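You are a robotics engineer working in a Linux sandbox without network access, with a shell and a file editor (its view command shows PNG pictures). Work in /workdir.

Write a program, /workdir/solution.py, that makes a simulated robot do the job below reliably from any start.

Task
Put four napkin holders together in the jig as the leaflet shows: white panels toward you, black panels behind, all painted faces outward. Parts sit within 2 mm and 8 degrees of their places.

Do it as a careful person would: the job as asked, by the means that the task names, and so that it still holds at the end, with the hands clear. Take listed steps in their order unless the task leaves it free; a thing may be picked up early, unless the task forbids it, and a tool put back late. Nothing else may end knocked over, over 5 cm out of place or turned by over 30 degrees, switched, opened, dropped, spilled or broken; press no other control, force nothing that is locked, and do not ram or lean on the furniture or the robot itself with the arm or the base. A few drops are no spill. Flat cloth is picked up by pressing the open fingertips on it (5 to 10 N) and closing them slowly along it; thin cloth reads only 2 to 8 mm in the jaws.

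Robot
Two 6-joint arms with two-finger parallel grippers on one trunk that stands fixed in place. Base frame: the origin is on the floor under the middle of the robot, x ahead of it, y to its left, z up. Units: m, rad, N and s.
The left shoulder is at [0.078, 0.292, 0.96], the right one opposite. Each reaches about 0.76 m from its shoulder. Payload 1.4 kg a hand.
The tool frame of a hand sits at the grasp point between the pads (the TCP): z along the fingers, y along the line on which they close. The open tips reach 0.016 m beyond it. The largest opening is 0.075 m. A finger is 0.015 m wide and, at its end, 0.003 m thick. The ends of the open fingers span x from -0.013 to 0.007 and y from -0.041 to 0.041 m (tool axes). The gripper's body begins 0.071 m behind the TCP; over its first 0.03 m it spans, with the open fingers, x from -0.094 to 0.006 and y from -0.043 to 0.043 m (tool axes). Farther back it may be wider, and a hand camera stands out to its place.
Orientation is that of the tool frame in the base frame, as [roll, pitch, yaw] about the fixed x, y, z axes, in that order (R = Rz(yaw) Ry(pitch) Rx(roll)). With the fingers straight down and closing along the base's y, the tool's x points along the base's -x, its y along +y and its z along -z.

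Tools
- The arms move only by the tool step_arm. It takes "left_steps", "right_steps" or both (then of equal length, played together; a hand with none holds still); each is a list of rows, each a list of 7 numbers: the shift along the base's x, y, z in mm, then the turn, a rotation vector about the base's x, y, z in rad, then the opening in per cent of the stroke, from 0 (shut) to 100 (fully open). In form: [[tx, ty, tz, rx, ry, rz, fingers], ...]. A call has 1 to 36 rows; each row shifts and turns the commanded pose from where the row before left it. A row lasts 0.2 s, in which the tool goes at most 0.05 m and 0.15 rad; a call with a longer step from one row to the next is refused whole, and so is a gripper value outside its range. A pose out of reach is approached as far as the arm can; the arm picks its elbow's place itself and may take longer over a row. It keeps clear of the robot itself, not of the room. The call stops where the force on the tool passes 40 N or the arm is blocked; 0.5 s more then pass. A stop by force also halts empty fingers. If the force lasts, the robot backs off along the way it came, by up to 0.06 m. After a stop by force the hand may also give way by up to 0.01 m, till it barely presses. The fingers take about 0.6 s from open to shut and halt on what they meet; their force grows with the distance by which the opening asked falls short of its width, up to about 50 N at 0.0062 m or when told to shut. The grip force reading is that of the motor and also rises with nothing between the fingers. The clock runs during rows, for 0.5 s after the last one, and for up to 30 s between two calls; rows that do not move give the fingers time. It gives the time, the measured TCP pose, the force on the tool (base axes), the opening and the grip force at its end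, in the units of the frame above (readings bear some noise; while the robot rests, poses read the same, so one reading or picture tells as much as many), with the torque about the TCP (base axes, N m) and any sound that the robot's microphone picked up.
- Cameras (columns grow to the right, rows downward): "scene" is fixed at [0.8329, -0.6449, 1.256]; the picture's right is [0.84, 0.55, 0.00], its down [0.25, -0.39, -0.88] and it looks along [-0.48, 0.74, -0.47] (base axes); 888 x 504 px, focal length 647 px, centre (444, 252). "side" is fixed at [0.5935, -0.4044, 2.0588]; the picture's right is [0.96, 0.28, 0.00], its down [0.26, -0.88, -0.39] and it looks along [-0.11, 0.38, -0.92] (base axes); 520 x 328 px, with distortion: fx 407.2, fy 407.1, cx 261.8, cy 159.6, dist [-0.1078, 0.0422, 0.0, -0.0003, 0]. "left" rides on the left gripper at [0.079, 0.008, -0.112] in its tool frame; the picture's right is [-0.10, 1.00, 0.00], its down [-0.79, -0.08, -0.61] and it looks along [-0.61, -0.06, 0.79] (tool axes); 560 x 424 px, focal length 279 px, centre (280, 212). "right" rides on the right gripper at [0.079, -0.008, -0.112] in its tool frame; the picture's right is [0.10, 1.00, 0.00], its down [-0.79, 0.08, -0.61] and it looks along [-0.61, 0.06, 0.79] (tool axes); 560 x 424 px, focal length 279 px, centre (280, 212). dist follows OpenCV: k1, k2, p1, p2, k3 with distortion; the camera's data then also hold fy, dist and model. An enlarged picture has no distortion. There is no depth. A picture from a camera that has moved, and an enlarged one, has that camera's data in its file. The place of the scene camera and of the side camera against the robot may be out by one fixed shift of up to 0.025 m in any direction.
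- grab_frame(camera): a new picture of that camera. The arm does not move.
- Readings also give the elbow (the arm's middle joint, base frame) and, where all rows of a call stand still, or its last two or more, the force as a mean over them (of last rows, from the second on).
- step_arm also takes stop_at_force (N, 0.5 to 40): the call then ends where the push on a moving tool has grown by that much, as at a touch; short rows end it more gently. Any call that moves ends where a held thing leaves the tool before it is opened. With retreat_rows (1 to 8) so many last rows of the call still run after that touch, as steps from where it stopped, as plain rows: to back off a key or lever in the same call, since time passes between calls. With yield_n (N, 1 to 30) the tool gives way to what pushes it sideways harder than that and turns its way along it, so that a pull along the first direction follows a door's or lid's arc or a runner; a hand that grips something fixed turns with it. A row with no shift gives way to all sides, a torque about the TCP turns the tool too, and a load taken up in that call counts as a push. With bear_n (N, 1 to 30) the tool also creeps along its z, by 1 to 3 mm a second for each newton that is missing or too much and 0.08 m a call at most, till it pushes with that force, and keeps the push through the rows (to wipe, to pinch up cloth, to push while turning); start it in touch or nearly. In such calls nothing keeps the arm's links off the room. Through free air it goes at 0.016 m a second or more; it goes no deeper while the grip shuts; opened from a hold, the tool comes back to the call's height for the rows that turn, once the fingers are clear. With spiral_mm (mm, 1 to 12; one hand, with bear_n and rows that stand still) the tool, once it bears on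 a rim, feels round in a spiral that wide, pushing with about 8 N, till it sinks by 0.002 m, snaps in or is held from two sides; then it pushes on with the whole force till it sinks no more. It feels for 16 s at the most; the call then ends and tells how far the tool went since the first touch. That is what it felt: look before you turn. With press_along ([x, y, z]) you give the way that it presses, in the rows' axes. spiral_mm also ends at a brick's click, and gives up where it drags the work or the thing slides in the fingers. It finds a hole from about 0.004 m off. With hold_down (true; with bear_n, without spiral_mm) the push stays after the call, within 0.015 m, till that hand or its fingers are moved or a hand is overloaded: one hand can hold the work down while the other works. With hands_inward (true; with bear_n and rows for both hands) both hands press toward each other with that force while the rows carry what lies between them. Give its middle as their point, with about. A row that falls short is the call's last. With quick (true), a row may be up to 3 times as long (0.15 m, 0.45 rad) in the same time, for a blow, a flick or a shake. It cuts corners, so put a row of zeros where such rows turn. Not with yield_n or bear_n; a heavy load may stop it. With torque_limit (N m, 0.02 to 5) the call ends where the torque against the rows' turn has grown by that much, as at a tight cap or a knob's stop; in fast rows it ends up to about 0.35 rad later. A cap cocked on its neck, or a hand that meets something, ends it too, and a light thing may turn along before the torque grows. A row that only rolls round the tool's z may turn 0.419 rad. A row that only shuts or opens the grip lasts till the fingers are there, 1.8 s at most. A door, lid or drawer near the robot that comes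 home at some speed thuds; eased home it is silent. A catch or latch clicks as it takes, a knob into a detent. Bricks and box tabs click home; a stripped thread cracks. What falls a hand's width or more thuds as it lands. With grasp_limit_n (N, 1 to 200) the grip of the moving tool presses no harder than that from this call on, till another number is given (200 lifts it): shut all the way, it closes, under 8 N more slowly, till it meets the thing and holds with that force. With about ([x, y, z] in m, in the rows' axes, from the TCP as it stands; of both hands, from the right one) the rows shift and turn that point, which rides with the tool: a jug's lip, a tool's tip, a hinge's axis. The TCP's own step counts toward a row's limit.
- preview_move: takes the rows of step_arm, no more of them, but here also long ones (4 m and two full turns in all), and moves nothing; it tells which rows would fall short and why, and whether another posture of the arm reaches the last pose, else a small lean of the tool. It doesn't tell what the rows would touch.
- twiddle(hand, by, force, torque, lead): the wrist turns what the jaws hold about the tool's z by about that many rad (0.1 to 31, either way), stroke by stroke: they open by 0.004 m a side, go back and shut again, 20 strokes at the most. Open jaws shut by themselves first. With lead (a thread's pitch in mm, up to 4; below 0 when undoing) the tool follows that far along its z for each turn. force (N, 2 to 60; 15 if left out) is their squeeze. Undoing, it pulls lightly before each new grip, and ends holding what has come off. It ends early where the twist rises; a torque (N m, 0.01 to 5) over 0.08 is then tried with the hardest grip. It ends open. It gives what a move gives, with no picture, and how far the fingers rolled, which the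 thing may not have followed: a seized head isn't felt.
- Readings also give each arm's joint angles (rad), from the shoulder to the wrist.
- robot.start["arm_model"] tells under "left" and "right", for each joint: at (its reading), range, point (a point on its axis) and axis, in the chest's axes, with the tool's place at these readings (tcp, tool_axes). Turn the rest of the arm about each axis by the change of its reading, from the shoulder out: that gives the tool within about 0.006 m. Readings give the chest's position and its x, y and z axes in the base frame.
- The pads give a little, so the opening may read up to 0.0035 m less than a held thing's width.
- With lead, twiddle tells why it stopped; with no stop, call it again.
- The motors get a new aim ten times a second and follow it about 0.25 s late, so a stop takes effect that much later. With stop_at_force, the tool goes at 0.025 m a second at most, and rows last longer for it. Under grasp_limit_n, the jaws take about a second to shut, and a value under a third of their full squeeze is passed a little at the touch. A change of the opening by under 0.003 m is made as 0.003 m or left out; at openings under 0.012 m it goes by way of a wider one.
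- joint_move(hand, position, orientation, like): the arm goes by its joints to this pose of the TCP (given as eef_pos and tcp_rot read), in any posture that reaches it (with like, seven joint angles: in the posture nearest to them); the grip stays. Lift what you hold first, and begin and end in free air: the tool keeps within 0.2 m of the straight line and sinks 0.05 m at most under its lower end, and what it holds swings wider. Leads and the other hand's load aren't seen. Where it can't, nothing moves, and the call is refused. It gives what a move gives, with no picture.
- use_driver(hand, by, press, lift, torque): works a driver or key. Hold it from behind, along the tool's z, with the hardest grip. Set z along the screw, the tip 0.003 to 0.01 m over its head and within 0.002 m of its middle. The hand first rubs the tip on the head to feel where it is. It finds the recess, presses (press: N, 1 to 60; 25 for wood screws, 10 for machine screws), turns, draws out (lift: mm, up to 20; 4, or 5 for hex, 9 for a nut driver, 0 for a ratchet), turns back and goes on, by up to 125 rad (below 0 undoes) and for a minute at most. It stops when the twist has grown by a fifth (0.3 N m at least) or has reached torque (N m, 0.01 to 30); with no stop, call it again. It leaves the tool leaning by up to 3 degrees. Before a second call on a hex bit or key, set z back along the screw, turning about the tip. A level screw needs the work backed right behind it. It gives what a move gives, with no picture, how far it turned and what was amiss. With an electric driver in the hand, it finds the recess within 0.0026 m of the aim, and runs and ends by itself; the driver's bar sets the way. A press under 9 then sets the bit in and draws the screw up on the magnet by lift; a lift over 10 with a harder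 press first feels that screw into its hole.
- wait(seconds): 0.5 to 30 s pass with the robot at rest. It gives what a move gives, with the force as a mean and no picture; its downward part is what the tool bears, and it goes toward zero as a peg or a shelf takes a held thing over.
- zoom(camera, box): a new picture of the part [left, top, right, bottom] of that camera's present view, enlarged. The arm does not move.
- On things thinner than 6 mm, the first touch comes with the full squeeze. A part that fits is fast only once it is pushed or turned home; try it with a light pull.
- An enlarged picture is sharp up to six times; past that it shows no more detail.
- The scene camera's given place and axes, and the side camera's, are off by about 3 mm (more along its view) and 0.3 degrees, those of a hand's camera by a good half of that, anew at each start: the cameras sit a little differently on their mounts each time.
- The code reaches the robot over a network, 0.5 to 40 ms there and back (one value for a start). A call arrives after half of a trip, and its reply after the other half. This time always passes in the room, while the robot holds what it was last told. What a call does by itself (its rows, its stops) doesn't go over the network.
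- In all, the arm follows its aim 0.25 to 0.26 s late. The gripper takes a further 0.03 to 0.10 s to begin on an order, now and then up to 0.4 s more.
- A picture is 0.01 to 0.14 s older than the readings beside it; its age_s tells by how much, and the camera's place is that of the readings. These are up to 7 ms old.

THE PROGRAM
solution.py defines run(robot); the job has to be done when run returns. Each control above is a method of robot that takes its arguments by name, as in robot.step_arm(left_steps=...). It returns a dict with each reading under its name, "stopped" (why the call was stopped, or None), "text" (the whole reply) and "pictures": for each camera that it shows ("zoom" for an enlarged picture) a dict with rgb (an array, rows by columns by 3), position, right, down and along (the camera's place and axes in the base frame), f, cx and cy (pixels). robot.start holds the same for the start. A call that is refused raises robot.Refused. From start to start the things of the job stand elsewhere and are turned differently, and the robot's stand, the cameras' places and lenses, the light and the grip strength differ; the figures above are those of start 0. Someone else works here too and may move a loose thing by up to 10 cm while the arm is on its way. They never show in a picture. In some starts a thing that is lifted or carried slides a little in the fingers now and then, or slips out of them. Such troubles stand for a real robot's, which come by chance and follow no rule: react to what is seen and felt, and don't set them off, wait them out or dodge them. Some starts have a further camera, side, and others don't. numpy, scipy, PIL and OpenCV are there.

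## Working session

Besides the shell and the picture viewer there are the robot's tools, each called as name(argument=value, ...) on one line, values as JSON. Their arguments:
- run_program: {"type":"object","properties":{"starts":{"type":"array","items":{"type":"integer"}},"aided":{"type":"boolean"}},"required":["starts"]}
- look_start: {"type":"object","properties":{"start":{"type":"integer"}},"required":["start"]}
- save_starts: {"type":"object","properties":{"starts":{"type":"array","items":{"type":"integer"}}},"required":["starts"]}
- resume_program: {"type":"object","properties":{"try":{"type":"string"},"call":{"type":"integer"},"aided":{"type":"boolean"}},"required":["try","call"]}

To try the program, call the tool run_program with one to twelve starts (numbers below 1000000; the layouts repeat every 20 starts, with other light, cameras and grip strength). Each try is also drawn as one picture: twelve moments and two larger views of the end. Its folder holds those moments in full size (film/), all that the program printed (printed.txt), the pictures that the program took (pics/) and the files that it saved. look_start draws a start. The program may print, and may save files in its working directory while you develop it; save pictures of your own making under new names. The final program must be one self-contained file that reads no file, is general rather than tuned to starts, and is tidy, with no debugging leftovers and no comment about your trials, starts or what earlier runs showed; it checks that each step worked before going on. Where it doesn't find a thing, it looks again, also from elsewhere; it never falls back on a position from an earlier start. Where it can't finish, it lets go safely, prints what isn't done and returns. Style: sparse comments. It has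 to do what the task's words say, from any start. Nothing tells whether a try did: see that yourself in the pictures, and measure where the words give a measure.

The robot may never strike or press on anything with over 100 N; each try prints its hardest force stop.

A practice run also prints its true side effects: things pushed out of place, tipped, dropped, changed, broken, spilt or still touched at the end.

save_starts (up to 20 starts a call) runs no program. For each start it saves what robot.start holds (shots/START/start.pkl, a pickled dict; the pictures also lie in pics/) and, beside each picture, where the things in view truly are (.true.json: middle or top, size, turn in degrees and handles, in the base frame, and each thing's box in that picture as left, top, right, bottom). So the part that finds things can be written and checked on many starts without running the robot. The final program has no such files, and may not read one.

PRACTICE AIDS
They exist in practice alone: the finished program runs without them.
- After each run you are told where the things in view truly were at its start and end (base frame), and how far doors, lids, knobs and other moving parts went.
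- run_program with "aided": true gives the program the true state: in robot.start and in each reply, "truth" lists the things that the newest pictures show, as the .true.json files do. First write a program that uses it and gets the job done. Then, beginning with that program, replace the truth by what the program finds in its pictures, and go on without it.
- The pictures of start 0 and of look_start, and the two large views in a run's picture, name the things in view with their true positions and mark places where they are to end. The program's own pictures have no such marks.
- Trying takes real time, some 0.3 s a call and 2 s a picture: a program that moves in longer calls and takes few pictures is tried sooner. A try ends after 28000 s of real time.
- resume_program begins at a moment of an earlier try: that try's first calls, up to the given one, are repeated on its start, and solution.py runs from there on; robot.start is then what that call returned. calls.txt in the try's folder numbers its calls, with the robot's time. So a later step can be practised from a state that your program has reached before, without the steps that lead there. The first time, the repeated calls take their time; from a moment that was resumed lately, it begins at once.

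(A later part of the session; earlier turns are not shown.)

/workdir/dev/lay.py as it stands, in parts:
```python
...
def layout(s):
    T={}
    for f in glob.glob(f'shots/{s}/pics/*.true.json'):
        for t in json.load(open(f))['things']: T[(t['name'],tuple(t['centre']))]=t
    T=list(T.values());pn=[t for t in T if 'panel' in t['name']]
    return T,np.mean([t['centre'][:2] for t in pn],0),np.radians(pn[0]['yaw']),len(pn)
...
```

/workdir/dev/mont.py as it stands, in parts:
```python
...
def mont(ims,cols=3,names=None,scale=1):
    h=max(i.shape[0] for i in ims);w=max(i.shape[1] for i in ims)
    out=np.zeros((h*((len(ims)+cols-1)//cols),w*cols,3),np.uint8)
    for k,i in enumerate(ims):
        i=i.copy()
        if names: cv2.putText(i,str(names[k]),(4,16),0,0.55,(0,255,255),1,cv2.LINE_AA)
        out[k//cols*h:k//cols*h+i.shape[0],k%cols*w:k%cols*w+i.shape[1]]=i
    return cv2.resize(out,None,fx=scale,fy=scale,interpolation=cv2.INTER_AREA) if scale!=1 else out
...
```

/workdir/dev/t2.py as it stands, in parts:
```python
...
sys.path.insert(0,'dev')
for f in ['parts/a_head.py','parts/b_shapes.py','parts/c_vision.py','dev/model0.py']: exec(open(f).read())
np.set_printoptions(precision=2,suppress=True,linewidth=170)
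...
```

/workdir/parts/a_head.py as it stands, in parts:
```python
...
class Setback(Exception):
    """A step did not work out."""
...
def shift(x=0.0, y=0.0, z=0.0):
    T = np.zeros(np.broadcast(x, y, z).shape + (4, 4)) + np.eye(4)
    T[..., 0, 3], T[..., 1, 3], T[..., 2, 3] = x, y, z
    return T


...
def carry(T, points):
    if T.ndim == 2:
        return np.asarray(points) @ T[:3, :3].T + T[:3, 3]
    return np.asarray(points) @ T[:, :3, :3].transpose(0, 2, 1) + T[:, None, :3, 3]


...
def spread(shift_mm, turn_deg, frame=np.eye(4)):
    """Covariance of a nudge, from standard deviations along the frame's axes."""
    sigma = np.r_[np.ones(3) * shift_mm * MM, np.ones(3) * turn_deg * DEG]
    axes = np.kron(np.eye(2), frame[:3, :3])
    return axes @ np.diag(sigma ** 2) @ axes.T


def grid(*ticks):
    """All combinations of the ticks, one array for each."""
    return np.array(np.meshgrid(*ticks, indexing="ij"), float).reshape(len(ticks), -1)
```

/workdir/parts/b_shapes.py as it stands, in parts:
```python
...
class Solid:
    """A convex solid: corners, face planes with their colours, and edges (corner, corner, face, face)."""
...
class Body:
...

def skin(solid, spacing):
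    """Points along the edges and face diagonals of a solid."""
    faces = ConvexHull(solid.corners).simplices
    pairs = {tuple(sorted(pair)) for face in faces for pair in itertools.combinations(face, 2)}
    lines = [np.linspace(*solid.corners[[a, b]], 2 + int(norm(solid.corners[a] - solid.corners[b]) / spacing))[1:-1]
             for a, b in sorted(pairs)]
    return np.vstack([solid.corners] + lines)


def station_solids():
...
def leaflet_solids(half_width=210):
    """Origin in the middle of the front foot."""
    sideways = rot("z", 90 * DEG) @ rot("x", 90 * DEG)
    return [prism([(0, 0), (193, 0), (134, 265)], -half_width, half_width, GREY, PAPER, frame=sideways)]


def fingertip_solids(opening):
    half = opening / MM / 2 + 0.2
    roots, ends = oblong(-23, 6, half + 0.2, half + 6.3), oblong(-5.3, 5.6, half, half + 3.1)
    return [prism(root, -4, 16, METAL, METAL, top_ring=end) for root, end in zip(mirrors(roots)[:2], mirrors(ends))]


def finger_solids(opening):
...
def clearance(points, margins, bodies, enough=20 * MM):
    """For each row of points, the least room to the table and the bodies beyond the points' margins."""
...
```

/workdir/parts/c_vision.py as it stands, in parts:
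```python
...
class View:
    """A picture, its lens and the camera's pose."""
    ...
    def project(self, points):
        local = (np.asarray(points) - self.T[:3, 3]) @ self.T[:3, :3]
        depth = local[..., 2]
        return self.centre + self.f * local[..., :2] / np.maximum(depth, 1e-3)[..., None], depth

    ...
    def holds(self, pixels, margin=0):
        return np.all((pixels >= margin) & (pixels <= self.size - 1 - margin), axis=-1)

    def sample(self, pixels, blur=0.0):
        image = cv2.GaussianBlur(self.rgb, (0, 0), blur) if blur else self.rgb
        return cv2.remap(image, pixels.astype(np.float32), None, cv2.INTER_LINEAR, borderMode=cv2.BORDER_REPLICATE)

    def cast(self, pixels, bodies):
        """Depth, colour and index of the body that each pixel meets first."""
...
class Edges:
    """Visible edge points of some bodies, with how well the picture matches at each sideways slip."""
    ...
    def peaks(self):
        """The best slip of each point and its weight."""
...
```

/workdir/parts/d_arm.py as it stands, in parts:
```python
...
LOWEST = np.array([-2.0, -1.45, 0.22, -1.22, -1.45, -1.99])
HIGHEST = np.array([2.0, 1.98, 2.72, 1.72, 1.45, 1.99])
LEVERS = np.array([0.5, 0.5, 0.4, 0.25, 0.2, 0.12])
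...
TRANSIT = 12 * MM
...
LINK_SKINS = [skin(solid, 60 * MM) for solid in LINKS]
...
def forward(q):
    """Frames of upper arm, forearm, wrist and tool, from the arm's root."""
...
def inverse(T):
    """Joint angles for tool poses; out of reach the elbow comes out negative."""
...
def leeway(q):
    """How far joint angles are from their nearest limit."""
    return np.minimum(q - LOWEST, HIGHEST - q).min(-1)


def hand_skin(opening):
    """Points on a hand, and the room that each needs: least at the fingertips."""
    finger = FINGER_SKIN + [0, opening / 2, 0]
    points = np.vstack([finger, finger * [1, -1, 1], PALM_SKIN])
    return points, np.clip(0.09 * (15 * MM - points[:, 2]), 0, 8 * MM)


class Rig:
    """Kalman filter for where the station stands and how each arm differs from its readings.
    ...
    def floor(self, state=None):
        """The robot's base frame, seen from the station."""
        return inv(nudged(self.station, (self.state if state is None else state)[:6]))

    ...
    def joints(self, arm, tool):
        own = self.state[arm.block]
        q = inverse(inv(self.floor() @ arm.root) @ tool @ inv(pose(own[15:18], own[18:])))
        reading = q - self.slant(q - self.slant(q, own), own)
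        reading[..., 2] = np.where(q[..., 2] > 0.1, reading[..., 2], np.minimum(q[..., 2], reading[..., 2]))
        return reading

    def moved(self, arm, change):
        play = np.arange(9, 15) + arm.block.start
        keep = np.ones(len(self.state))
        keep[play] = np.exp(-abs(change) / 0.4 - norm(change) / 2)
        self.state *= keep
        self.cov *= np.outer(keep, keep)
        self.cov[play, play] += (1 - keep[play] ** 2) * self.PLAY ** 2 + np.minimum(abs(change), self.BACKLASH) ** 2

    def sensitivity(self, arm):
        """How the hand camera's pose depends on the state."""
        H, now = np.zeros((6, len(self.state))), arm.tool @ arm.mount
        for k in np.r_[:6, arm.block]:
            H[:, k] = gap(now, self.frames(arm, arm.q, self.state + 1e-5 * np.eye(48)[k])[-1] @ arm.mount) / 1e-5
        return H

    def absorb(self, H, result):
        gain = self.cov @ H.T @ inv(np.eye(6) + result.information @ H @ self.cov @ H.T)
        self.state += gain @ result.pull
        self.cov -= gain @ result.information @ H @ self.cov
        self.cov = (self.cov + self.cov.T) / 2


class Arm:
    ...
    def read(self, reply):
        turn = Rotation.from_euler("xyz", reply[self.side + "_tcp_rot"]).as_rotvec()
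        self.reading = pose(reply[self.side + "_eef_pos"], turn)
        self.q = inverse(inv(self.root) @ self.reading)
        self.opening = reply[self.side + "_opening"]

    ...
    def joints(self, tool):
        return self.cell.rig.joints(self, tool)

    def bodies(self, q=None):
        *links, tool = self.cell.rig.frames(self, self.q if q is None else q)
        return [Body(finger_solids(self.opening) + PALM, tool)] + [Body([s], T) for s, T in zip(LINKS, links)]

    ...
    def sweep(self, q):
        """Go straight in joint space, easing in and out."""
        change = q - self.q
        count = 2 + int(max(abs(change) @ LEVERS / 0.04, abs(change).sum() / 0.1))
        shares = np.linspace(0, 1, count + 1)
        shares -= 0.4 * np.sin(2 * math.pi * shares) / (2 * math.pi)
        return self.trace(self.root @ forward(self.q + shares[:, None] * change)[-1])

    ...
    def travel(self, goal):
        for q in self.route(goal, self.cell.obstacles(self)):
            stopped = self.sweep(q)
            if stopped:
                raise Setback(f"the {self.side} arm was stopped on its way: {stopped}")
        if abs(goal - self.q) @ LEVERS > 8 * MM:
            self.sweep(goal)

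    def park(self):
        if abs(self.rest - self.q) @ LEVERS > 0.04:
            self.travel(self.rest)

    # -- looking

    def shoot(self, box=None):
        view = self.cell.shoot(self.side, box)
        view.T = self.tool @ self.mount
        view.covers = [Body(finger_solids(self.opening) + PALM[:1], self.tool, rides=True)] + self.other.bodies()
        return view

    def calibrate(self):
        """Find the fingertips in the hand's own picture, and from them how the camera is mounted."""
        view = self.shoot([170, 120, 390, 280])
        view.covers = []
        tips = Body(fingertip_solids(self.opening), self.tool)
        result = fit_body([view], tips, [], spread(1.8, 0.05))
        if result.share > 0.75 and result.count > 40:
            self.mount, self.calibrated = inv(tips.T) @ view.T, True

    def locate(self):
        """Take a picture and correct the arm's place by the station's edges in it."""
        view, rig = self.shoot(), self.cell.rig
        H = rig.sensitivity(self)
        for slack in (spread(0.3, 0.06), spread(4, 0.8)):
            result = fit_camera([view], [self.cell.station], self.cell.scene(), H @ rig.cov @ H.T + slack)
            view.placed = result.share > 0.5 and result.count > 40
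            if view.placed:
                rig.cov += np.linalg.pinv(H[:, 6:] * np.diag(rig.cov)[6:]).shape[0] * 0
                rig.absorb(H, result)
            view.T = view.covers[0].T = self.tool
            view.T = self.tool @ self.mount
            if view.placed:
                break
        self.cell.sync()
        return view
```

```bash
cd /workdir; python3 - <<'E'
s=open('parts/d_arm.py').read()
i=s.index('    # -- looking')
s=s[:i]+'''    # -- looking

    def place_view(self, view):
        tool = self.tool
        view.T = tool @ self.mount
        view.covers = [Body(finger_solids(self.opening) + PALM[:1], tool, rides=True)] + self.other.bodies()
        return view

    def shoot(self, box=None):
        return self.place_view(self.cell.shoot(self.side, box))

    def calibrate(self):
        """Find the fingertips in the hand's own picture, and from them how the camera is mounted."""
        view = self.shoot([170, 120, 390, 280])
        view.covers = []
        tips = Body(fingertip_solids(self.opening), self.tool)
        result = fit_body([view], tips, [], spread(1.8, 0.05))
        if result.share > 0.75 and result.count > 40:
            self.mount, self.calibrated = inv(tips.T) @ view.T, True

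    def locate(self):
        """Take a picture and correct the arm's place by the station's edges in it."""
        cell, rig, view = self.cell, self.cell.rig, self.shoot()
        H = rig.sensitivity(self)
        for cov in (rig.cov, rig.loosened(self)):
            self.place_view(view).covers += [Body(arm.load.solids, arm.load.T, arm is self) for arm in cell.arms if arm.load]
            result = fit_camera([view], [cell.station], cell.scene(), H @ cov @ H.T + spread(0.3, 0.06))
            view.placed = result.share > 0.5 and result.count > 40
            if view.placed:
                rig.absorb(cov, H, result)
                cell.sync()
                break
        return self.place_view(view)

    def viewpoints(self, target, span=(0.18, 0.3), facing=(0, 0, 1), bodies=()):
        """Joint angles from which the camera has a clear sight of the target points, best first."""
        count, middle = 3000, np.mean(target, axis=0)
        away = facing + random.normal(size=(count, 3)) * random.uniform(0.1, 0.8, (count, 1))
        away /= norm(away, axis=1)[:, None]
        distance = span[0] + (span[1] - span[0]) * random.exponential(0.6, count)
        eye = middle + away * distance[:, None]
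        camera = shift(*eye.T) @ rot("z", np.arctan2(away[:, 1], away[:, 0])) @ rot("y", np.arccos(away[:, 2]) - math.pi)
        camera = camera @ rot("z", random.uniform(-math.pi, math.pi, count)) @ rot("x", -0.38)
        q = self.joints(camera @ inv(self.mount))
        cost = (2 * (1 - away @ facing) + 6 * np.maximum(distance - span[1], 0) + distance
                + 0.4 * abs(q - self.q) @ LEVERS + 0.1 * abs(q[:, 4]))
        order = [k for k in np.argsort(cost) if leeway(q[k]) > 0.1][:150]
        if not order:
            return
        obstacles = self.cell.obstacles(self) + list(bodies)
        cargo = None if self.load is None else carry(inv(self.grasp), self.load.skin)
        for k, room in zip(order, self.room(q[order], obstacles, cargo=cargo)):
            sight = np.linspace(eye[k], target, 40)[:-2].reshape(1, -1, 3)
            if room > 1.6 * TRANSIT and clearance(sight, 0, obstacles, 1 * MM)[0] > 0:
                yield q[k]

    def face(self, target, **wishes):
        """Go where the target points are in sight, and look."""
        for q in itertools.islice(self.viewpoints(target, **wishes), 3):
            try:
                self.travel(q)
            except Setback:
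                continue
            return self.locate()
        raise Setback(f"the {self.side} hand has no view of it")
'''
s=s.replace('''    def absorb(self, H, result):
        gain = self.cov @ H.T @ inv(np.eye(6) + result.information @ H @ self.cov @ H.T)
        self.state += gain @ result.pull
        self.cov -= gain @ result.information @ H @ self.cov
        self.cov = (self.cov + self.cov.T) / 2
''','''    def loosened(self, arm):
        play, cov = np.arange(9, 15) + arm.block.start, self.cov.copy()
        cov[play, play] += (0.8 * DEG) ** 2
        return cov

    def absorb(self, cov, H, result):
        gain = cov @ H.T @ inv(np.eye(6) + result.information @ H @ cov @ H.T)
        self.state += gain @ result.pull
        cov = cov - gain @ result.information @ H @ cov
        self.cov = (cov + cov.T) / 2
''')
open('parts/d_arm.py','w').write(s)
E
cat > parts/e_cell.py <<'E'

# ---------------------------------------------------------------- finding things

TABLE_HEIGHT = 0.74
FIELD = np.stack(np.meshgrid(np.arange(-0.57, 0.57, 0.003), np.arange(-0.23, 0.3, 0.003), 0.012), -1)[:, :, 0]


class Part(Body):
    def __init__(self, kind, T):
        super().__init__(SHAPES[kind], T)
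        self.kind, self.racked, self.seat = kind, False, None
        self.skin = np.vstack([skin(solid, 25 * MM) for solid in self.solids if not solid.marking])


def oblongs(score, points, size, band, count):
    """Level poses at which a score map is high inside an oblong and low around it, best first."""
    pitch = points[0, 1, 0] - points[0, 0, 0]
    half = int((norm(size) / 2 + band) / pitch) + 1
    x, y = np.meshgrid(*[np.arange(-half, half + 1) * pitch] * 2)
    angles, merits = np.arange(0, math.pi, 5 * DEG), []
    for c, s in zip(np.cos(angles), np.sin(angles)):
        beyond = np.maximum(abs(c * x + s * y) - size[0] / 2, abs(c * y - s * x) - size[1] / 2)
        inside, around = beyond < 0, (beyond >= 0) & (beyond < band)
        kernel = 0.65 * inside / inside.sum() - 0.35 * around / around.sum()
        merits.append(cv2.filter2D(np.float32(score), -1, kernel, borderType=cv2.BORDER_CONSTANT))
    merits = np.array(merits)
    for _ in range(count):
        k, row, column = np.unravel_index(merits.argmax(), merits.shape)
        yield shift(*points[row, column]) @ rot("z", angles[k]), merits[k, row, column]
        merits[:, norm(points - points[row, column], axis=2) < size[1] * 0.8] = -1


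def tone(rgb):
    """Colour features in which shade counts for less than hue."""
    r, g, b = np.moveaxis(np.log(np.asarray(rgb) + 10.0), -1, 0)
    return np.stack([r - g, b - g, 0.5 * g], -1)


def likeness(seen, expected, colour):
    """From -1 where a pixel looks as expected to 1 where it has this colour."""
    seen, expected, colour = tone(seen), tone(expected), tone(colour)
    contrast = ((colour - expected) ** 2).sum(-1)
    score = (((seen - expected) ** 2).sum(-1) - ((seen - colour) ** 2).sum(-1)) / (contrast + 1e-6)
    return np.clip(1.5 * score, -1, 1) * (contrast > 0.04)


def balanced(view):
    """The picture, scaled so that the table has its usual green."""
    pixels = view.rgb[::4, ::4].reshape(-1, 3)
    green = pixels[(pixels[:, 1] > 1.2 * pixels[:, 0]) & (pixels[:, 1] > 1.12 * pixels[:, 2]) & (pixels[:, 1] > 40)]
    return GREEN / np.percentile(green, 60, axis=0) if len(green) > 100 else np.ones(3)


class Cell:
    """The robot, and all that is known of what stands before it."""

    def __init__(self, robot):
        self.robot, self.rig, self.parts = robot, None, []
        self.station = Body(station_solids())
        self.leaflet = Body(leaflet_solids(330), shift(y=0.11))
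        self.arms = left, right = Arm(self, "left"), Arm(self, "right")
        left.other, right.other = right, left

    def note(self, reply):
        for arm in self.arms:
            before = arm.q
            arm.read(reply)
            if self.rig:
                self.rig.moved(arm, arm.q - before)
        self.sync()

    def sync(self):
        for arm in self.arms:
            if arm.load:
                arm.load.T = arm.tool @ inv(arm.grasp)

    def shoot(self, camera, box=None):
        if box is None:
            return View(self.robot.grab_frame(camera=camera)["pictures"][camera])
        return View(self.robot.zoom(camera=camera, box=[float(x) for x in box])["pictures"]["zoom"])

    def scene(self, *without):
        held = [arm.load for arm in self.arms]
        return [self.station, self.leaflet] + [part for part in self.parts if part not in held + list(without)]

    def trunk(self):
        return Body(TRUNK, self.rig.floor() @ shift(*self.robot.start["chest position"]))

    def obstacles(self, arm, *without):
        load = [arm.other.load] if arm.other.load and arm.other.load not in without else []
        return self.scene(*without) + [self.trunk()] + arm.other.bodies() + load

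    def spot_station(self, view, doubt):
        """The station's pose in the robot's base frame, if this picture shows it."""
        points = np.stack(np.meshgrid(np.arange(0.1, 1.0, 0.005), np.arange(-0.8, 0.8, 0.005), TABLE_HEIGHT + 0.014), -1)
        points, view.T = points[:, :, 0], view.stated
        pixels, depth = view.project(points)
        r, g, b = np.moveaxis(view.sample(pixels) * balanced(view), -1, 0)
        wood = (r > 1.05 * g) & (g > 0.7 * r) & (b < 0.65 * r) & (r > 90)
        score = np.where(wood, 1, np.where(g > 1.1 * r, -1, -0.4)) * (view.holds(pixels) & (depth > 0))
        for T, _ in oblongs(score, points, (0.27, 0.19), 0.03, 3):
            T = T @ shift(z=-0.014) @ rot("z", 0 if T[:2, 1] @ T[:2, 3] > 0 else math.pi)
            view.T = inv(T) @ view.stated
            self.station.T = np.eye(4)
            for prior in (doubt, spread(3, 1)):
                result = fit_body([view], self.station, [], prior)
            found, self.station.T = T @ self.station.T, np.eye(4)
            if result.share > 0.45 and result.count > 120:
                return shift(*found[:2, 3], TABLE_HEIGHT) @ rot("z", math.atan2(found[1, 0], found[0, 0]))
        return None

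    def find_station(self):
        station = self.spot_station(View(self.robot.start["pictures"]["scene"]), spread(12, (0.4, 0.4, 2)))
        for swing in (0, -0.5, 0.5):
            for arm in self.arms:
                if station is None:
                    arm.sweep(arm.rest * [0, 1, 1, 1, 1, 1] + [swing, 0.2, -0.2, -0.3, 0, 0])
                    station = self.spot_station(self.shoot(arm.side), spread(10, 3))
        if station is None:
            raise Setback("the jig is not to be seen")
        self.rig = Rig(station)

    def scene_view(self):
        view = self.shoot("scene")
        view.T = self.rig.floor() @ view.stated
        view.covers = [body for arm in self.arms for body in arm.bodies()] + [self.trunk()]
        view.placed = fit_camera([view], [self.station], self.scene(), spread(14, 0.4)).share > 0.45
        return view

    def find_leaflet(self, views):
        leaflet = Body(leaflet_solids())
        x, y, yaw = grid(np.arange(-0.16, 0.17, 0.01), np.arange(0.09, 0.33, 0.008), np.arange(-24, 25, 3) * DEG)
        tries = shift(x, y) @ rot("z", yaw)
        along, up = grid(np.linspace(-0.2, 0.2, 9), [0.03, 0.1, 0.5, 0.97])
        face = np.c_[along, up * 0.134, up * 0.265]
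        beside = np.vstack([face[abs(along) > 0.19] * [1.1, 1, 1], face[up < 0.05] * [1, 0, 0] - [0, 0.01, 0]])
        merit = 0
        for view in views:
            pixels = np.stack(np.meshgrid(*(np.arange(0, n, 4.0) for n in view.size)), -1)
            score = likeness(view.sample(pixels) * balanced(view), GREEN, PAPER) * (view.cast(pixels, view.covers)[2] < 0)
            for points, sign in ((face, 1), (beside, -1)):
                pixels, depth = view.project(carry(tries, points))
                column, row = np.moveaxis(np.clip(pixels, 0, view.size - 4).astype(int) // 4, -1, 0)
                merit += sign * (score[row, column] * view.holds(pixels) * (depth > 0)).mean(1)
        leaflet.T = tries[np.argmax(merit)]
        scene = [body for body in self.scene() if body is not self.leaflet]
        result = fit_body(views, leaflet, scene, spread((8, 6, 0.5), (0.2, 0.2, 2)))
        if result.share > 0.3 and result.count > 30:
            self.leaflet = leaflet

    def discover(self, view):
        """Add the loose parts that this picture shows; returns where it shows the table well."""
        pixels, depth = view.project(FIELD)
        scene = self.scene()
        _, expected, owner = view.cast(pixels, scene + view.covers)
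        visible = view.holds(pixels) & (depth > 0) & (owner <= 0)
        seen = view.sample(pixels) * balanced(view)
        score = likeness(seen, expected, WHITE) * visible
        for T, merit in oblongs(score, FIELD, (0.1, 0.05), 0.012, 5):
            if merit < 0.35:
                break
            part, ray = Part("base", T), np.r_[(T - view.T)[:3, 3] / (T - view.T)[2, 3], 0, 0, 0]
            for prior in (spread((4, 4, 1), (8, 8, 4), T) + np.outer(ray, ray) * (8 * MM) ** 2, spread(2, 3)):
                result = fit_body([view], part, scene, prior)
            if result.share > 0.65 and result.count > 30 and clearance(part.T[None, None, :3, 3], 0, self.parts)[0] > 0:
                self.parts.append(part)
        return cv2.erode(np.uint8(visible), np.ones((9, 9))) > 0

    def survey(self):
        for kind, x in (("white", -0.23), ("black", 0.23)):
            for y in (-0.072, -0.024, 0.024, 0.072):
                self.parts.append(Part(kind, shift(x, y, 0.0115)))
                self.parts[-1].racked = True
        for arm in self.arms:
            arm.locate()
        views = [self.scene_view()]
        self.find_leaflet(views)
        for arm in self.arms:
            arm.park()
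        for x in (-0.35, -0.1, 0.1, 0.38):
            arm = min(self.arms, key=lambda arm: norm((self.rig.floor() @ arm.root)[:2, 3] - [x, 0]))
            arm.other.park()
            if not arm.calibrated:
                arm.calibrate()
            view = arm.face([[x, 0, 0.1]], span=(0.2, 0.26))
            views.append(view)
            self.discover(view)
        self.find_leaflet(views)
E
cat > dev/debug.py <<'E'

# ---- dev only
import pickle, time, sys, traceback
np.set_printoptions(precision=2, suppress=True, linewidth=170)
U = np.repeat([1000, 1 / DEG], 3)
LOG = open("log.txt", "w"); CLOCK = [0, 0]; NPIC = [0]; DUMP = dict(fits=False)
def log(*a): print("%6.1f c%d" % tuple(CLOCK), *a, file=LOG, flush=True)
def six(T): return gap(np.eye(4), T) * U
def draw(view, targets, scene):
    im = np.clip(view.rgb[..., ::-1], 0, 255).astype(np.uint8).copy()
    e = Edges(view, targets, scene, 3, 7)
    if len(e.points):
        for p, a, b in zip(e.pixels, *e.peaks()):
            cv2.circle(im, tuple(np.rint(p * 16).astype(int)), 16, (255, 255, 0) if b > .3 and abs(a) < 1 else (0, 0, 255), -1, cv2.LINE_AA, 4)
    if view.covers:
        g = np.stack(np.meshgrid(np.arange(0, view.size[0], 4.), np.arange(0, view.size[1], 4.)), -1)
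        for c in cv2.findContours((view.cast(g, view.covers)[2] >= 0).astype(np.uint8), cv2.RETR_LIST, cv2.CHAIN_APPROX_SIMPLE)[0]:
            cv2.polylines(im, [(c * 4).astype(np.int32)], True, (255, 0, 255), 1)
    return im
def dump(view, targets, scene, tag=""):
    NPIC[0] += 1; cv2.imwrite("o%03d.jpg" % NPIC[0], draw(view, targets, scene)); return "o%03d" % NPIC[0]
_fit_camera, _fit_body, _note, _shoot = fit_camera, fit_body, Cell.note, Cell.shoot
def fit_camera(views, targets, scene, prior):
    T = views[0].T; r = _fit_camera(views, targets, scene, prior)
    log("  cam", views[0].name, "%.2f %d" % (r.share, r.count), gap(T, views[0].T) * U, dump(views[0], targets, scene) if DUMP["fits"] or r.share < .5 else ""); return r
def fit_body(views, body, scene, prior):
    T = body.T; r = _fit_body(views, body, scene, prior); sc = scene if body in scene else scene + [body]
    log("  fit", getattr(body, "kind", "-"), [v.name for v in views], "%.2f %d" % (r.share, r.count), "moved", gap(T, body.T) * U, "at", six(body.T), *([dump(v, [body], sc) for v in views] if DUMP["fits"] else [])); return r
def note(self, reply):
    CLOCK[0] = reply["time_s"]; CLOCK[1] += 1; self.reply = reply; _note(self, reply)
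    if reply["stopped"]: log("  STOP", reply["stopped"][:150])
def shoot(self, camera, box=None):
    CLOCK[1] += 1; v = _shoot(self, camera, box); v.name = camera[0] + str(CLOCK[1]) + ("z" if box is not None else ""); return v
Cell.note, Cell.shoot, View.name = note, shoot, "start"
E
cat > dev/main_survey.py <<'E'
def run(robot):
    DUMP["fits"]=True
    t=time.process_time();cell=Cell(robot);cell.find_station();cell.survey()
    for p in cell.parts:
        if p.kind=="base": print(six(p.T).round(0),end=" ")
    print("\nleaflet",six(cell.leaflet.T).round(0),"st",six(inv(cell.rig.floor())).round(1),[a.calibrated for a in cell.arms],"cpu %.0f"%(time.process_time()-t))
    pickle.dump(dict(parts=[(p.kind,p.T) for p in cell.parts],leaflet=cell.leaflet.T,station=cell.rig.station,state=cell.rig.state,cov=cell.rig.cov),open("world.pkl","wb"))
E
cat > dev/build.sh <<'E'
#!/bin/bash
# dev/build.sh [main]  -> dev build with logging; no argument: final build
cd /workdir
if [ -z "$1" ]; then cat parts/*.py > solution.py; else cat parts/*.py dev/debug.py dev/$1.py > solution.py; fi
python3 -c "import ast;ast.parse(open('solution.py').read())"
E
chmod +x dev/build.sh; sed -i 's/rot_x(/rot("x", /g' parts/*.py; dev/build.sh main_survey; cd v; python3 - <<'E'
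import sys,pickle;sys.path.insert(0,'/workdir')
from solution import *
q=np.random.uniform(LOWEST,HIGHEST,(1000,6))*[.5,.5,1,.5,1,1];print(np.percentile(abs(inverse(forward(q)[-1])-q).max(1),[50,70,90]))
class R: pass
sys.path.insert(0,'/workdir/dev');from lay import layout
for s in range(20):
    r=R();r.start=pickle.load(open(f'/workdir/shots/{s}/start.pkl','rb'));t=time.time()
    c=Cell(r);S=c.spot_station(View(r.start['pictures']['scene']),spread(12,(.4,.4,2)))
    _,C,yaw,_=layout(s)
    print(s,None if S is None else ((S[:2,3]-C)*1000,round(six(S)[5]-yaw/DEG,1)),'%.1f'%(time.time()-t),open('log.txt').read().split('\n')[-2].split()[5:7])
print(len(hand_skin(0)[0]),[len(x) for x in LINK_SKINS],c.arms[0].q,r.start['left_joint angles'])
E
```

```text
[0. 0. 0.]
numpy/_core/fromnumeric.py:3860: RuntimeWarning: Mean of empty slice.
  return _methods._mean(a, axis=axis, dtype=dtype,
numpy/_core/_methods.py:144: RuntimeWarning: invalid value encountered in scalar divide
  ret = ret.dtype.type(ret / rcount)
Traceback (most recent call last):
  File "<stdin>", line 9, in <module>
  File "/workdir/dev/lay.py", line 7, in layout
    return T,np.mean([t['centre'][:2] for t in pn],0),np.radians(pn[0]['yaw']),len(pn)
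                                                                 ~~^^^
IndexError: list index out of range
```

```bash
cd /workdir; sed -i "s#f'shots/{s}/pics#f'/workdir/shots/{s}/pics#" dev/lay.py; mkdir -p tmp; cat > dev/t_station.py <<'E'
import sys,pickle,os;sys.path.insert(0,'/workdir');os.chdir('/workdir/tmp')
from solution import *
class R: pass
from lay import layout
for s in range(20):
    r=R();r.start=pickle.load(open(f'/workdir/shots/{s}/start.pkl','rb'));t=time.time()
    c=Cell(r);_,C,yaw,_=layout(s);o=[]
    for cam,d in(('scene',spread(12,(.4,.4,2))),('left',spread(10,3)),('right',spread(10,3))):
        S=c.spot_station(View(r.start['pictures'][cam]),d)
        o+=[None if S is None else (((S[:2,3]-C)*1000).round().tolist(),float(round(six(S)[5]-yaw/DEG,1))),open('log.txt').read().split('\n')[-2].split()[5:7]]
    print(s,*o,'%.1f'%(time.time()-t))
print(len(hand_skin(0)[0]),[len(x) for x in LINK_SKINS],c.arms[0].q,r.start['left_joint angles'])
E
python3 dev/t_station.py
```

```text
0 ([-1.0, -1.0], -0.5) ['0.74', '639'] ([2.0, 8.0], 3.0) ['0.54', '411'] None ['0.00', '0'] 0.9
1 None ['0.00', '0'] None ['0.11', '15'] None ['0.00', '0'] 0.8
2 ([11.0, 1.0], 0.0) ['0.64', '527'] ([-5.0, -28.0], -3.5) ['0.51', '457'] None ['0.00', '0'] 1.0
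3 ([-11.0, -8.0], 0.1) ['0.77', '684'] ([-12.0, 8.0], -3.4) ['0.54', '403'] None ['0.00', '0'] 0.9
4 ([3.0, 12.0], 0.3) ['0.68', '665'] None ['0.00', '0'] None ['0.00', '0'] 0.8
5 ([17.0, 5.0], -0.1) ['0.73', '562'] ([5.0, 12.0], 1.4) ['0.57', '412'] None ['0.46', '108'] 1.1
6 ([-4.0, -5.0], -0.0) ['0.84', '568'] ([-15.0, 19.0], 0.1) ['0.68', '264'] None ['0.00', '0'] 0.9
7 ([11.0, 6.0], -0.0) ['0.83', '665'] None ['0.00', '0'] None ['0.14', '12'] 0.8
8 None ['0.19', '72'] ([-5.0, 6.0], 0.8) ['0.59', '406'] None ['0.00', '0'] 1.2
9 ([-16.0, -4.0], 0.1) ['0.69', '659'] None ['0.00', '0'] None ['0.32', '7'] 1.0
10 ([12.0, -3.0], -0.2) ['0.69', '641'] ([-9.0, -11.0], -1.8) ['0.58', '492'] None ['0.11', '5'] 0.9
11 ([6.0, -4.0], 0.2) ['0.69', '488'] ([-6.0, 3.0], -0.0) ['0.62', '439'] None ['0.00', '0'] 0.9
12 ([9.0, -7.0], 0.2) ['0.67', '601'] ([-8.0, 11.0], -1.5) ['0.66', '388'] ([4.0, 5.0], -0.3) ['0.57', '234'] 1.0
13 ([19.0, -5.0], -0.1) ['0.79', '698'] None ['0.03', '1'] None ['0.14', '13'] 1.2
14 ([11.0, 3.0], -0.0) ['0.86', '594'] ([-16.0, -1.0], -2.6) ['0.71', '383'] None ['0.00', '0'] 0.9
15 ([14.0, -10.0], 0.0) ['0.64', '453'] ([8.0, -2.0], 1.4) ['0.57', '489'] None ['0.00', '0'] 0.8
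16 None ['0.00', '0'] None ['0.00', '0'] None ['0.00', '0'] 1.1
17 ([11.0, -10.0], -0.3) ['0.79', '694'] None ['0.06', '5'] None ['0.00', '0'] 1.5
18 ([15.0, -5.0], -0.2) ['0.67', '584'] None ['0.20', '23'] None ['0.00', '0'] 0.8
19 None ['0.09', '61'] ([-6.0, -12.0], -2.1) ['0.51', '456'] None ['0.00', '0'] 1.4
420 [58, 82, 62] [-0.33  0.3   1.32  1.51  0.01 -0.33] [0.328, 0.3, 0.0, 1.564, 1.274, 1.566, 0.325]
```

```bash
cd /workdir; python3 -c "
import cv2,sys,numpy as np;sys.path.insert(0,'dev');from mont import mont
cv2.imwrite('v/m.png',mont([cv2.imread(f'shots/{s}/pics/000_scene.png') for s in(1,8,16,19)],2,[1,8,16,19],.6))
import pickle
for s in(1,8,16,19,0,2):
    i=pickle.load(open(f'shots/{s}/start.pkl','rb'))['pictures']['scene']['rgb'].astype(float).reshape(-1,3);g=i[(i[:,1]>1.2*i[:,0])&(i[:,1]>1.12*i[:,2])&(i[:,1]>40)];print(s,len(g),np.percentile(g,60,axis=0))"
```

```text
1 40256 [ 95. 124.  99.]
8 71732 [ 85. 112.  84.]
16 57844 [ 87. 115.  88.]
19 69910 [ 82. 110.  80.]
0 73606 [ 83. 117.  93.]
2 76712 [ 89. 116.  90.]
```

View /workdir/v/m.png

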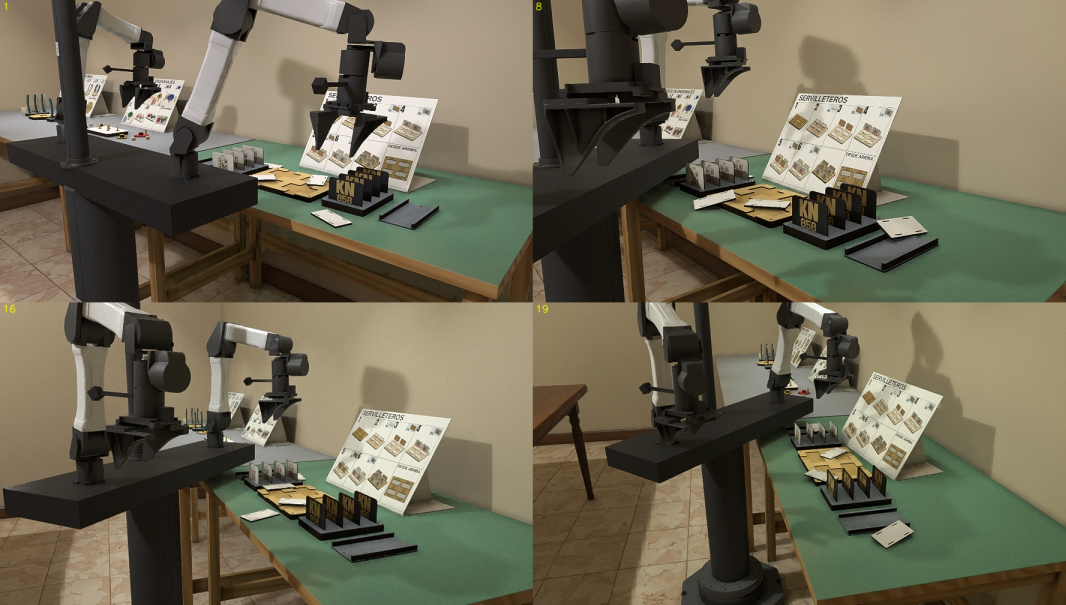

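```bash
cd /workdir; python3 - <<'E'
s=open('parts/e_cell.py').read()
a=s.index('def oblongs');b=s.index('def tone')
s=s[:a]+'''def matches(layers, points, reach, count):
    """Level poses, best first, at which score maps are high on some areas of a pattern and low on others.

    A layer is a map and a function that gives these two areas from the pattern's |x| and |y|.
    """
    pitch = points[0, 1, 0] - points[0, 0, 0]
    x, y = np.meshgrid(*[np.arange(-int(reach / pitch), int(reach / pitch) + 1) * pitch] * 2)
    angles = np.arange(0, math.pi, 5 * DEG)
    merits = np.zeros((len(angles), *points.shape[:2]))
    for merit, c, s in zip(merits, np.cos(angles), np.sin(angles)):
        for score, areas in layers:
            high, low = areas(abs(c * x + s * y), abs(c * y - s * x))
            kernel = 0.65 * high / high.sum() - 0.35 * low / low.sum()
            merit += cv2.filter2D(np.float32(score), -1, kernel, borderType=cv2.BORDER_CONSTANT)
    for _ in range(count):
        k, row, column = np.unravel_index(merits.argmax(), merits.shape)
        yield shift(*points[row, column]) @ rot("z", angles[k]), merits[k, row, column]
        merits[:, norm(points - points[row, column], axis=2) < 0.04] = -1


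def framed(half_length, half_width, band):
    def areas(x, y):
        beyond = np.maximum(x - half_length, y - half_width)
        return beyond < 0, (beyond >= 0) & (beyond < band)
    return areas


def bare_table(x, y):
    covered = (y < 0.092) & ((x < 0.135) | (abs(x - 0.23) < 0.063) | (abs(x - 0.375) < 0.045))
    return (x < 0.47) & (y < 0.15) & ~covered, covered


'''+s[b:]
a=s.index('        score = np.where(wood');b=s.index('            T = T @ shift(z=-0.014)')
s=s[:a]+'''        shown = view.holds(pixels) & (depth > 0)
        layers = [(np.where(wood, 1, -1) * shown, framed(0.135, 0.095, 0.03)),
                  (np.where((g > 1.15 * r) & (g > 1.1 * b), 1.5, -1.5) * shown, bare_table)]
        for T, _ in matches(layers, points, 0.5, 4):
'''+s[b:]
s=s.replace("oblongs(score, FIELD, (0.1, 0.05), 0.012, 5)","matches([(score, framed(0.05, 0.025, 0.012))], FIELD, 0.072, 5)")
s=s.replace('''            self.station.T = np.eye(4)
            for prior in (doubt, spread(3, 1)):
                result = fit_body([view], self.station, [], prior)
            found, self.station.T = T @ self.station.T, np.eye(4)
''','''            whole = Body(self.station.solids + [moved(solid, part.T) for part in self.parts for solid in part.solids])
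            for prior in (doubt, spread(3, 1)):
                result = fit_body([view], whole, [], prior)
            found = T @ whole.T
''')
a=s.index('        for kind, x in (("white"');b=s.index('        for arm in self.arms:\n            arm.locate()')
blk=s[a:b];s=s[:a]+s[b:]
s=s.replace("        left.other, right.other = right, left\n","        left.other, right.other = right, left\n"+blk)
open('parts/e_cell.py','w').write(s)
s=open('parts/b_shapes.py').read()
s=s.replace('''def skin(''','''def moved(solid, T):
    return Solid(carry(T, solid.corners), solid.normals @ T[:3, :3].T, solid.colours, solid.edges)


def skin(''')
open('parts/b_shapes.py','w').write(s)
E
dev/build.sh main_survey; python3 dev/t_station.py
```

```text
0 ([-1.0, -1.0], -0.4) ['0.87', '790'] ([2.0, 8.0], 3.0) ['0.55', '455'] None ['0.31', '44'] 2.0
1 None ['0.10', '56'] None ['0.01', '5'] None ['0.38', '15'] 3.4
2 ([10.0, 1.0], 0.1) ['0.87', '654'] ([-5.0, -28.0], -3.3) ['0.57', '561'] None ['0.07', '53'] 2.6
3 ([-11.0, -8.0], 0.1) ['0.88', '852'] ([-12.0, 8.0], -3.3) ['0.60', '520'] None ['0.08', '9'] 2.0
4 ([3.0, 12.0], 0.3) ['0.87', '790'] ([-15.0, 26.0], 0.3) ['0.68', '408'] None ['0.14', '19'] 2.0
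5 ([17.0, 4.0], -0.1) ['0.87', '643'] ([5.0, 12.0], 1.5) ['0.60', '488'] ([-12.0, -5.0], -0.0) ['0.76', '122'] 1.7
6 ([-4.0, -5.0], 0.0) ['0.89', '683'] ([-14.0, 19.0], 0.5) ['0.76', '412'] None ['0.16', '14'] 1.9
7 ([10.0, 5.0], 0.0) ['0.87', '765'] None ['0.03', '7'] None ['0.20', '39'] 2.6
8 ([13.0, 8.0], -0.1) ['0.82', '643'] ([-5.0, 6.0], 1.0) ['0.64', '502'] None ['0.17', '4'] 1.9
9 ([-16.0, -4.0], 0.1) ['0.90', '777'] ([-3.0, -3.0], 1.2) ['0.67', '620'] None ['0.42', '34'] 2.0
10 ([12.0, -3.0], -0.1) ['0.88', '777'] ([-9.0, -12.0], -1.9) ['0.64', '598'] None ['0.29', '54'] 2.2
11 ([7.0, -7.0], 0.1) ['0.87', '587'] ([-6.0, 3.0], 0.0) ['0.68', '565'] None ['0.14', '19'] 2.4
12 ([9.0, -7.0], 0.2) ['0.89', '747'] ([-8.0, 11.0], -1.5) ['0.70', '521'] ([4.0, 4.0], -0.2) ['0.61', '238'] 1.6
13 ([18.0, -5.0], -0.1) ['0.90', '834'] ([5.0, 11.0], -1.3) ['0.74', '675'] None ['0.33', '24'] 1.9
14 ([11.0, 2.0], 0.0) ['0.90', '718'] ([-16.0, -1.0], -2.6) ['0.67', '474'] None ['0.38', '36'] 1.9
15 ([15.0, -11.0], 0.0) ['0.72', '603'] ([8.0, -2.0], 1.5) ['0.60', '576'] None ['0.00', '0'] 1.9
16 ([-11.0, -2.0], 0.2) ['0.85', '533'] None ['0.13', '91'] None ['0.25', '30'] 2.7
17 ([11.0, -9.0], -0.3) ['0.91', '848'] ([0.0, 7.0], 0.7) ['0.72', '612'] None ['0.13', '121'] 2.7
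18 ([15.0, -5.0], -0.1) ['0.88', '709'] None ['0.26', '36'] ([-8.0, 5.0], 3.2) ['0.73', '615'] 2.0
19 ([4.0, -4.0], 0.3) ['0.82', '504'] ([-6.0, -12.0], -2.2) ['0.62', '626'] None ['0.58', '11'] 2.0
420 [58, 82, 62] [-0.33  0.3   1.32  1.51  0.01 -0.33] [0.328, 0.3, 0.0, 1.564, 1.274, 1.566, 0.325]
```

run_program(starts=[1,8,19])

```text
start 1: the program ran to its end; ended at 60 s after 27 calls; force stops 0; side effects: none; picture: runs/008_start1/film.png
truly, at the start (base frame, m): white panel middle [0.393, -0.07, 0.783], turned -90.0 degrees; white panel middle [0.441, -0.07, 0.783], turned -90.0 degrees; white panel middle [0.489, -0.07, 0.783], turned -90.0 degrees; white panel middle [0.537, -0.07, 0.783], turned -90.0 degrees; white base middle [0.411, -0.213, 0.759], turned 137.0 degrees; white base middle [0.588, -0.099, 0.743], turned 98.0 degrees; black panel middle [0.392, -0.53, 0.783], turned -90.0 degrees; black panel middle [0.44, -0.53, 0.783], turned -90.0 degrees; black panel middle [0.488, -0.53, 0.783], turned -90.0 degrees; black panel middle [0.536, -0.53, 0.783], turned -90.0 degrees; white base middle [0.311, -0.54, 0.743], turned -111.0 degrees; white base middle [0.512, -0.364, 0.759], turned -156.0 degrees
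truly, at the end (base frame, m): white panel middle [0.393, -0.07, 0.783], turned -90.0 degrees; white panel middle [0.441, -0.07, 0.783], turned -90.0 degrees; white panel middle [0.489, -0.07, 0.783], turned -90.0 degrees; white panel middle [0.537, -0.07, 0.783], turned -90.0 degrees; white base middle [0.411, -0.213, 0.759], turned 137.0 degrees; white base middle [0.588, -0.099, 0.743], turned 98.0 degrees; black panel middle [0.392, -0.53, 0.783], turned -90.0 degrees; black panel middle [0.44, -0.53, 0.783], turned -90.0 degrees; black panel middle [0.488, -0.53, 0.783], turned -90.0 degrees; black panel middle [0.536, -0.53, 0.783], turned -90.0 degrees; white base middle [0.311, -0.54, 0.743], turned -111.0 degrees; white base middle [0.512, -0.364, 0.759], turned -156.0 degrees; leaflet middle [0.738, -0.4, 0.873], turned -95.0 degrees
[ 238. -151.   14.   -8.   -6.  160.] 
leaflet [ 92. 180.   1.   0.  -0.  -5.] st [ 454.9 -296.6  738.7   -0.    -0.   -89.7] [True, True] cpu 7

start 8: the program crashed; ended at 1 s after 4 calls; force stops 0; side effects: none; picture: runs/008_start8/film.png
truly, at the start (base frame, m): white panel middle [0.221, 0.193, 0.783], turned -45.0 degrees; white panel middle [0.255, 0.227, 0.783], turned -45.0 degrees; white panel middle [0.289, 0.261, 0.783], turned -45.0 degrees; white panel middle [0.323, 0.295, 0.783], turned -45.0 degrees; white base middle [0.307, 0.067, 0.757], turned -162.0 degrees; white base middle [0.303, 0.396, 0.743], turned -46.0 degrees; black panel middle [0.546, -0.133, 0.783], turned -45.0 degrees; black panel middle [0.58, -0.099, 0.783], turned -45.0 degrees; black panel middle [0.614, -0.065, 0.783], turned -45.0 degrees; black panel middle [0.648, -0.031, 0.783], turned -45.0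 degrees; white base middle [0.443, 0.033, 0.759], turned 170.0 degrees; white base middle [0.731, -0.106, 0.757], turned -145.0 degrees; leaflet middle [0.591, 0.261, 0.873], turned -50.0 degrees
truly, at the end (base frame, m): white panel middle [0.221, 0.193, 0.783], turned -45.0 degrees; white panel middle [0.255, 0.227, 0.783], turned -45.0 degrees; white panel middle [0.289, 0.261, 0.783], turned -45.0 degrees; white panel middle [0.323, 0.295, 0.783], turned -45.0 degrees; white base middle [0.307, 0.067, 0.757], turned -162.0 degrees; white base middle [0.303, 0.396, 0.743], turned -46.0 degrees; black panel middle [0.546, -0.133, 0.783], turned -45.0 degrees; black panel middle [0.58, -0.099, 0.783], turned -45.0 degrees; black panel middle [0.614, -0.065, 0.783], turned -45.0 degrees; black panel middle [0.648, -0.031, 0.783], turned -45.0 degrees; white base middle [0.443, 0.033, 0.759], turned 170.0 degrees; white base middle [0.731, -0.106, 0.757], turned -145.0 degrees; leaflet middle [0.591, 0.261, 0.873], turned -50.0 degrees
Traceback (most recent call last):
  File "solution.py", line 1016, in run
    t=time.process_time();cell=Cell(robot);cell.find_station();cell.survey()
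                                                               ~~~~~~~~~~~^^
  File "solution.py", line 970, in survey
    arm.park()
    ~~~~~~~~^^
  File "solution.py", line 709, in park
    self.travel(self.rest)
    ~~~~~~~~~~~^^^^^^^^^^^
  File "solution.py", line 701, in travel
    stopped = self.sweep(q)
  File "solution.py", line 659, in sweep
    return self.trace(self.root @ forward(self.q + shares[:, None] * change)[-1])
           ~~~~~~~~~~^^^^^^^^^^^^^^^^^^^^^^^^^^^^^^^^^^^^^^^^^^^^^^^^^^^^^^^^^^^^
  File "solution.py", line 640, in trace
    return self.step([gap(A, B) for A, B in zip(readings, readings[1:])], **options)
           ~~~~~~~~~^^^^^^^^^^^^^^^^^^^^^^^^^^^^^^^^^^^^^^^^^^^^^^^^^^^^^^^^^^^^^^^^
  File "solution.py", line 632, in step
    reply = self.robot.step_arm(**{self.side + "_steps": rows[k:k + 36]}, **options)
Refused: 100.13333333333334 is not a number from 0 to 100

start 19: the program ran to its end; ended at 51 s after 22 calls; force stops 0; side effects: none; picture: runs/008_start19/film.png
truly, at the start (base frame, m): white panel middle [0.257, 0.158, 0.783], turned -45.0 degrees; white panel middle [0.291, 0.192, 0.783], turned -45.0 degrees; white panel middle [0.325, 0.226, 0.783], turned -45.0 degrees; white panel middle [0.358, 0.26, 0.783], turned -45.0 degrees; white base middle [0.436, 0.117, 0.759], turned -99.0 degrees; white base middle [0.238, 0.344, 0.758], turned -47.0 degrees; black panel middle [0.582, -0.168, 0.783], turned -45.0 degrees; black panel middle [0.616, -0.134, 0.783], turned -45.0 degrees; black panel middle [0.649, -0.1, 0.783], turned -45.0 degrees; black panel middle [0.683, -0.066, 0.783], turned -45.0 degrees; white base middle [0.495, -0.075, 0.759], turned 173.0 degrees; white base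 middle [0.803, -0.261, 0.751], turned 69.0 degrees; leaflet middle [0.582, 0.251, 0.873], turned -37.0 degrees
truly, at the end (base frame, m): white panel middle [0.257, 0.158, 0.783], turned -45.0 degrees; white panel middle [0.291, 0.192, 0.783], turned -45.0 degrees; white panel middle [0.325, 0.226, 0.783], turned -45.0 degrees; white panel middle [0.358, 0.26, 0.783], turned -45.0 degrees; white base middle [0.436, 0.117, 0.759], turned -99.0 degrees; white base middle [0.238, 0.344, 0.758], turned -47.0 degrees; black panel middle [0.582, -0.168, 0.783], turned -45.0 degrees; black panel middle [0.616, -0.134, 0.783], turned -45.0 degrees; black panel middle [0.649, -0.1, 0.783], turned -45.0 degrees; black panel middle [0.683, -0.066, 0.783], turned -45.0 degrees; white base middle [0.495, -0.075, 0.759], turned 173.0 degrees; white base middle [0.803, -0.261, 0.751], turned 69.0 degrees; leaflet middle [0.582, 0.251, 0.873], turned -37.0 degrees
[-375.   45.   24.   -1.   -1.   -2.] [102. -67.  24.   2.  -1.  38.] [454.  25.   9.   4.   6. 112.] 
leaflet [ -0. 138.   1.   0.  -0.   8.] st [468.3  45.3 739.6  -0.    0.  -44.7] [True, True] cpu 4
```

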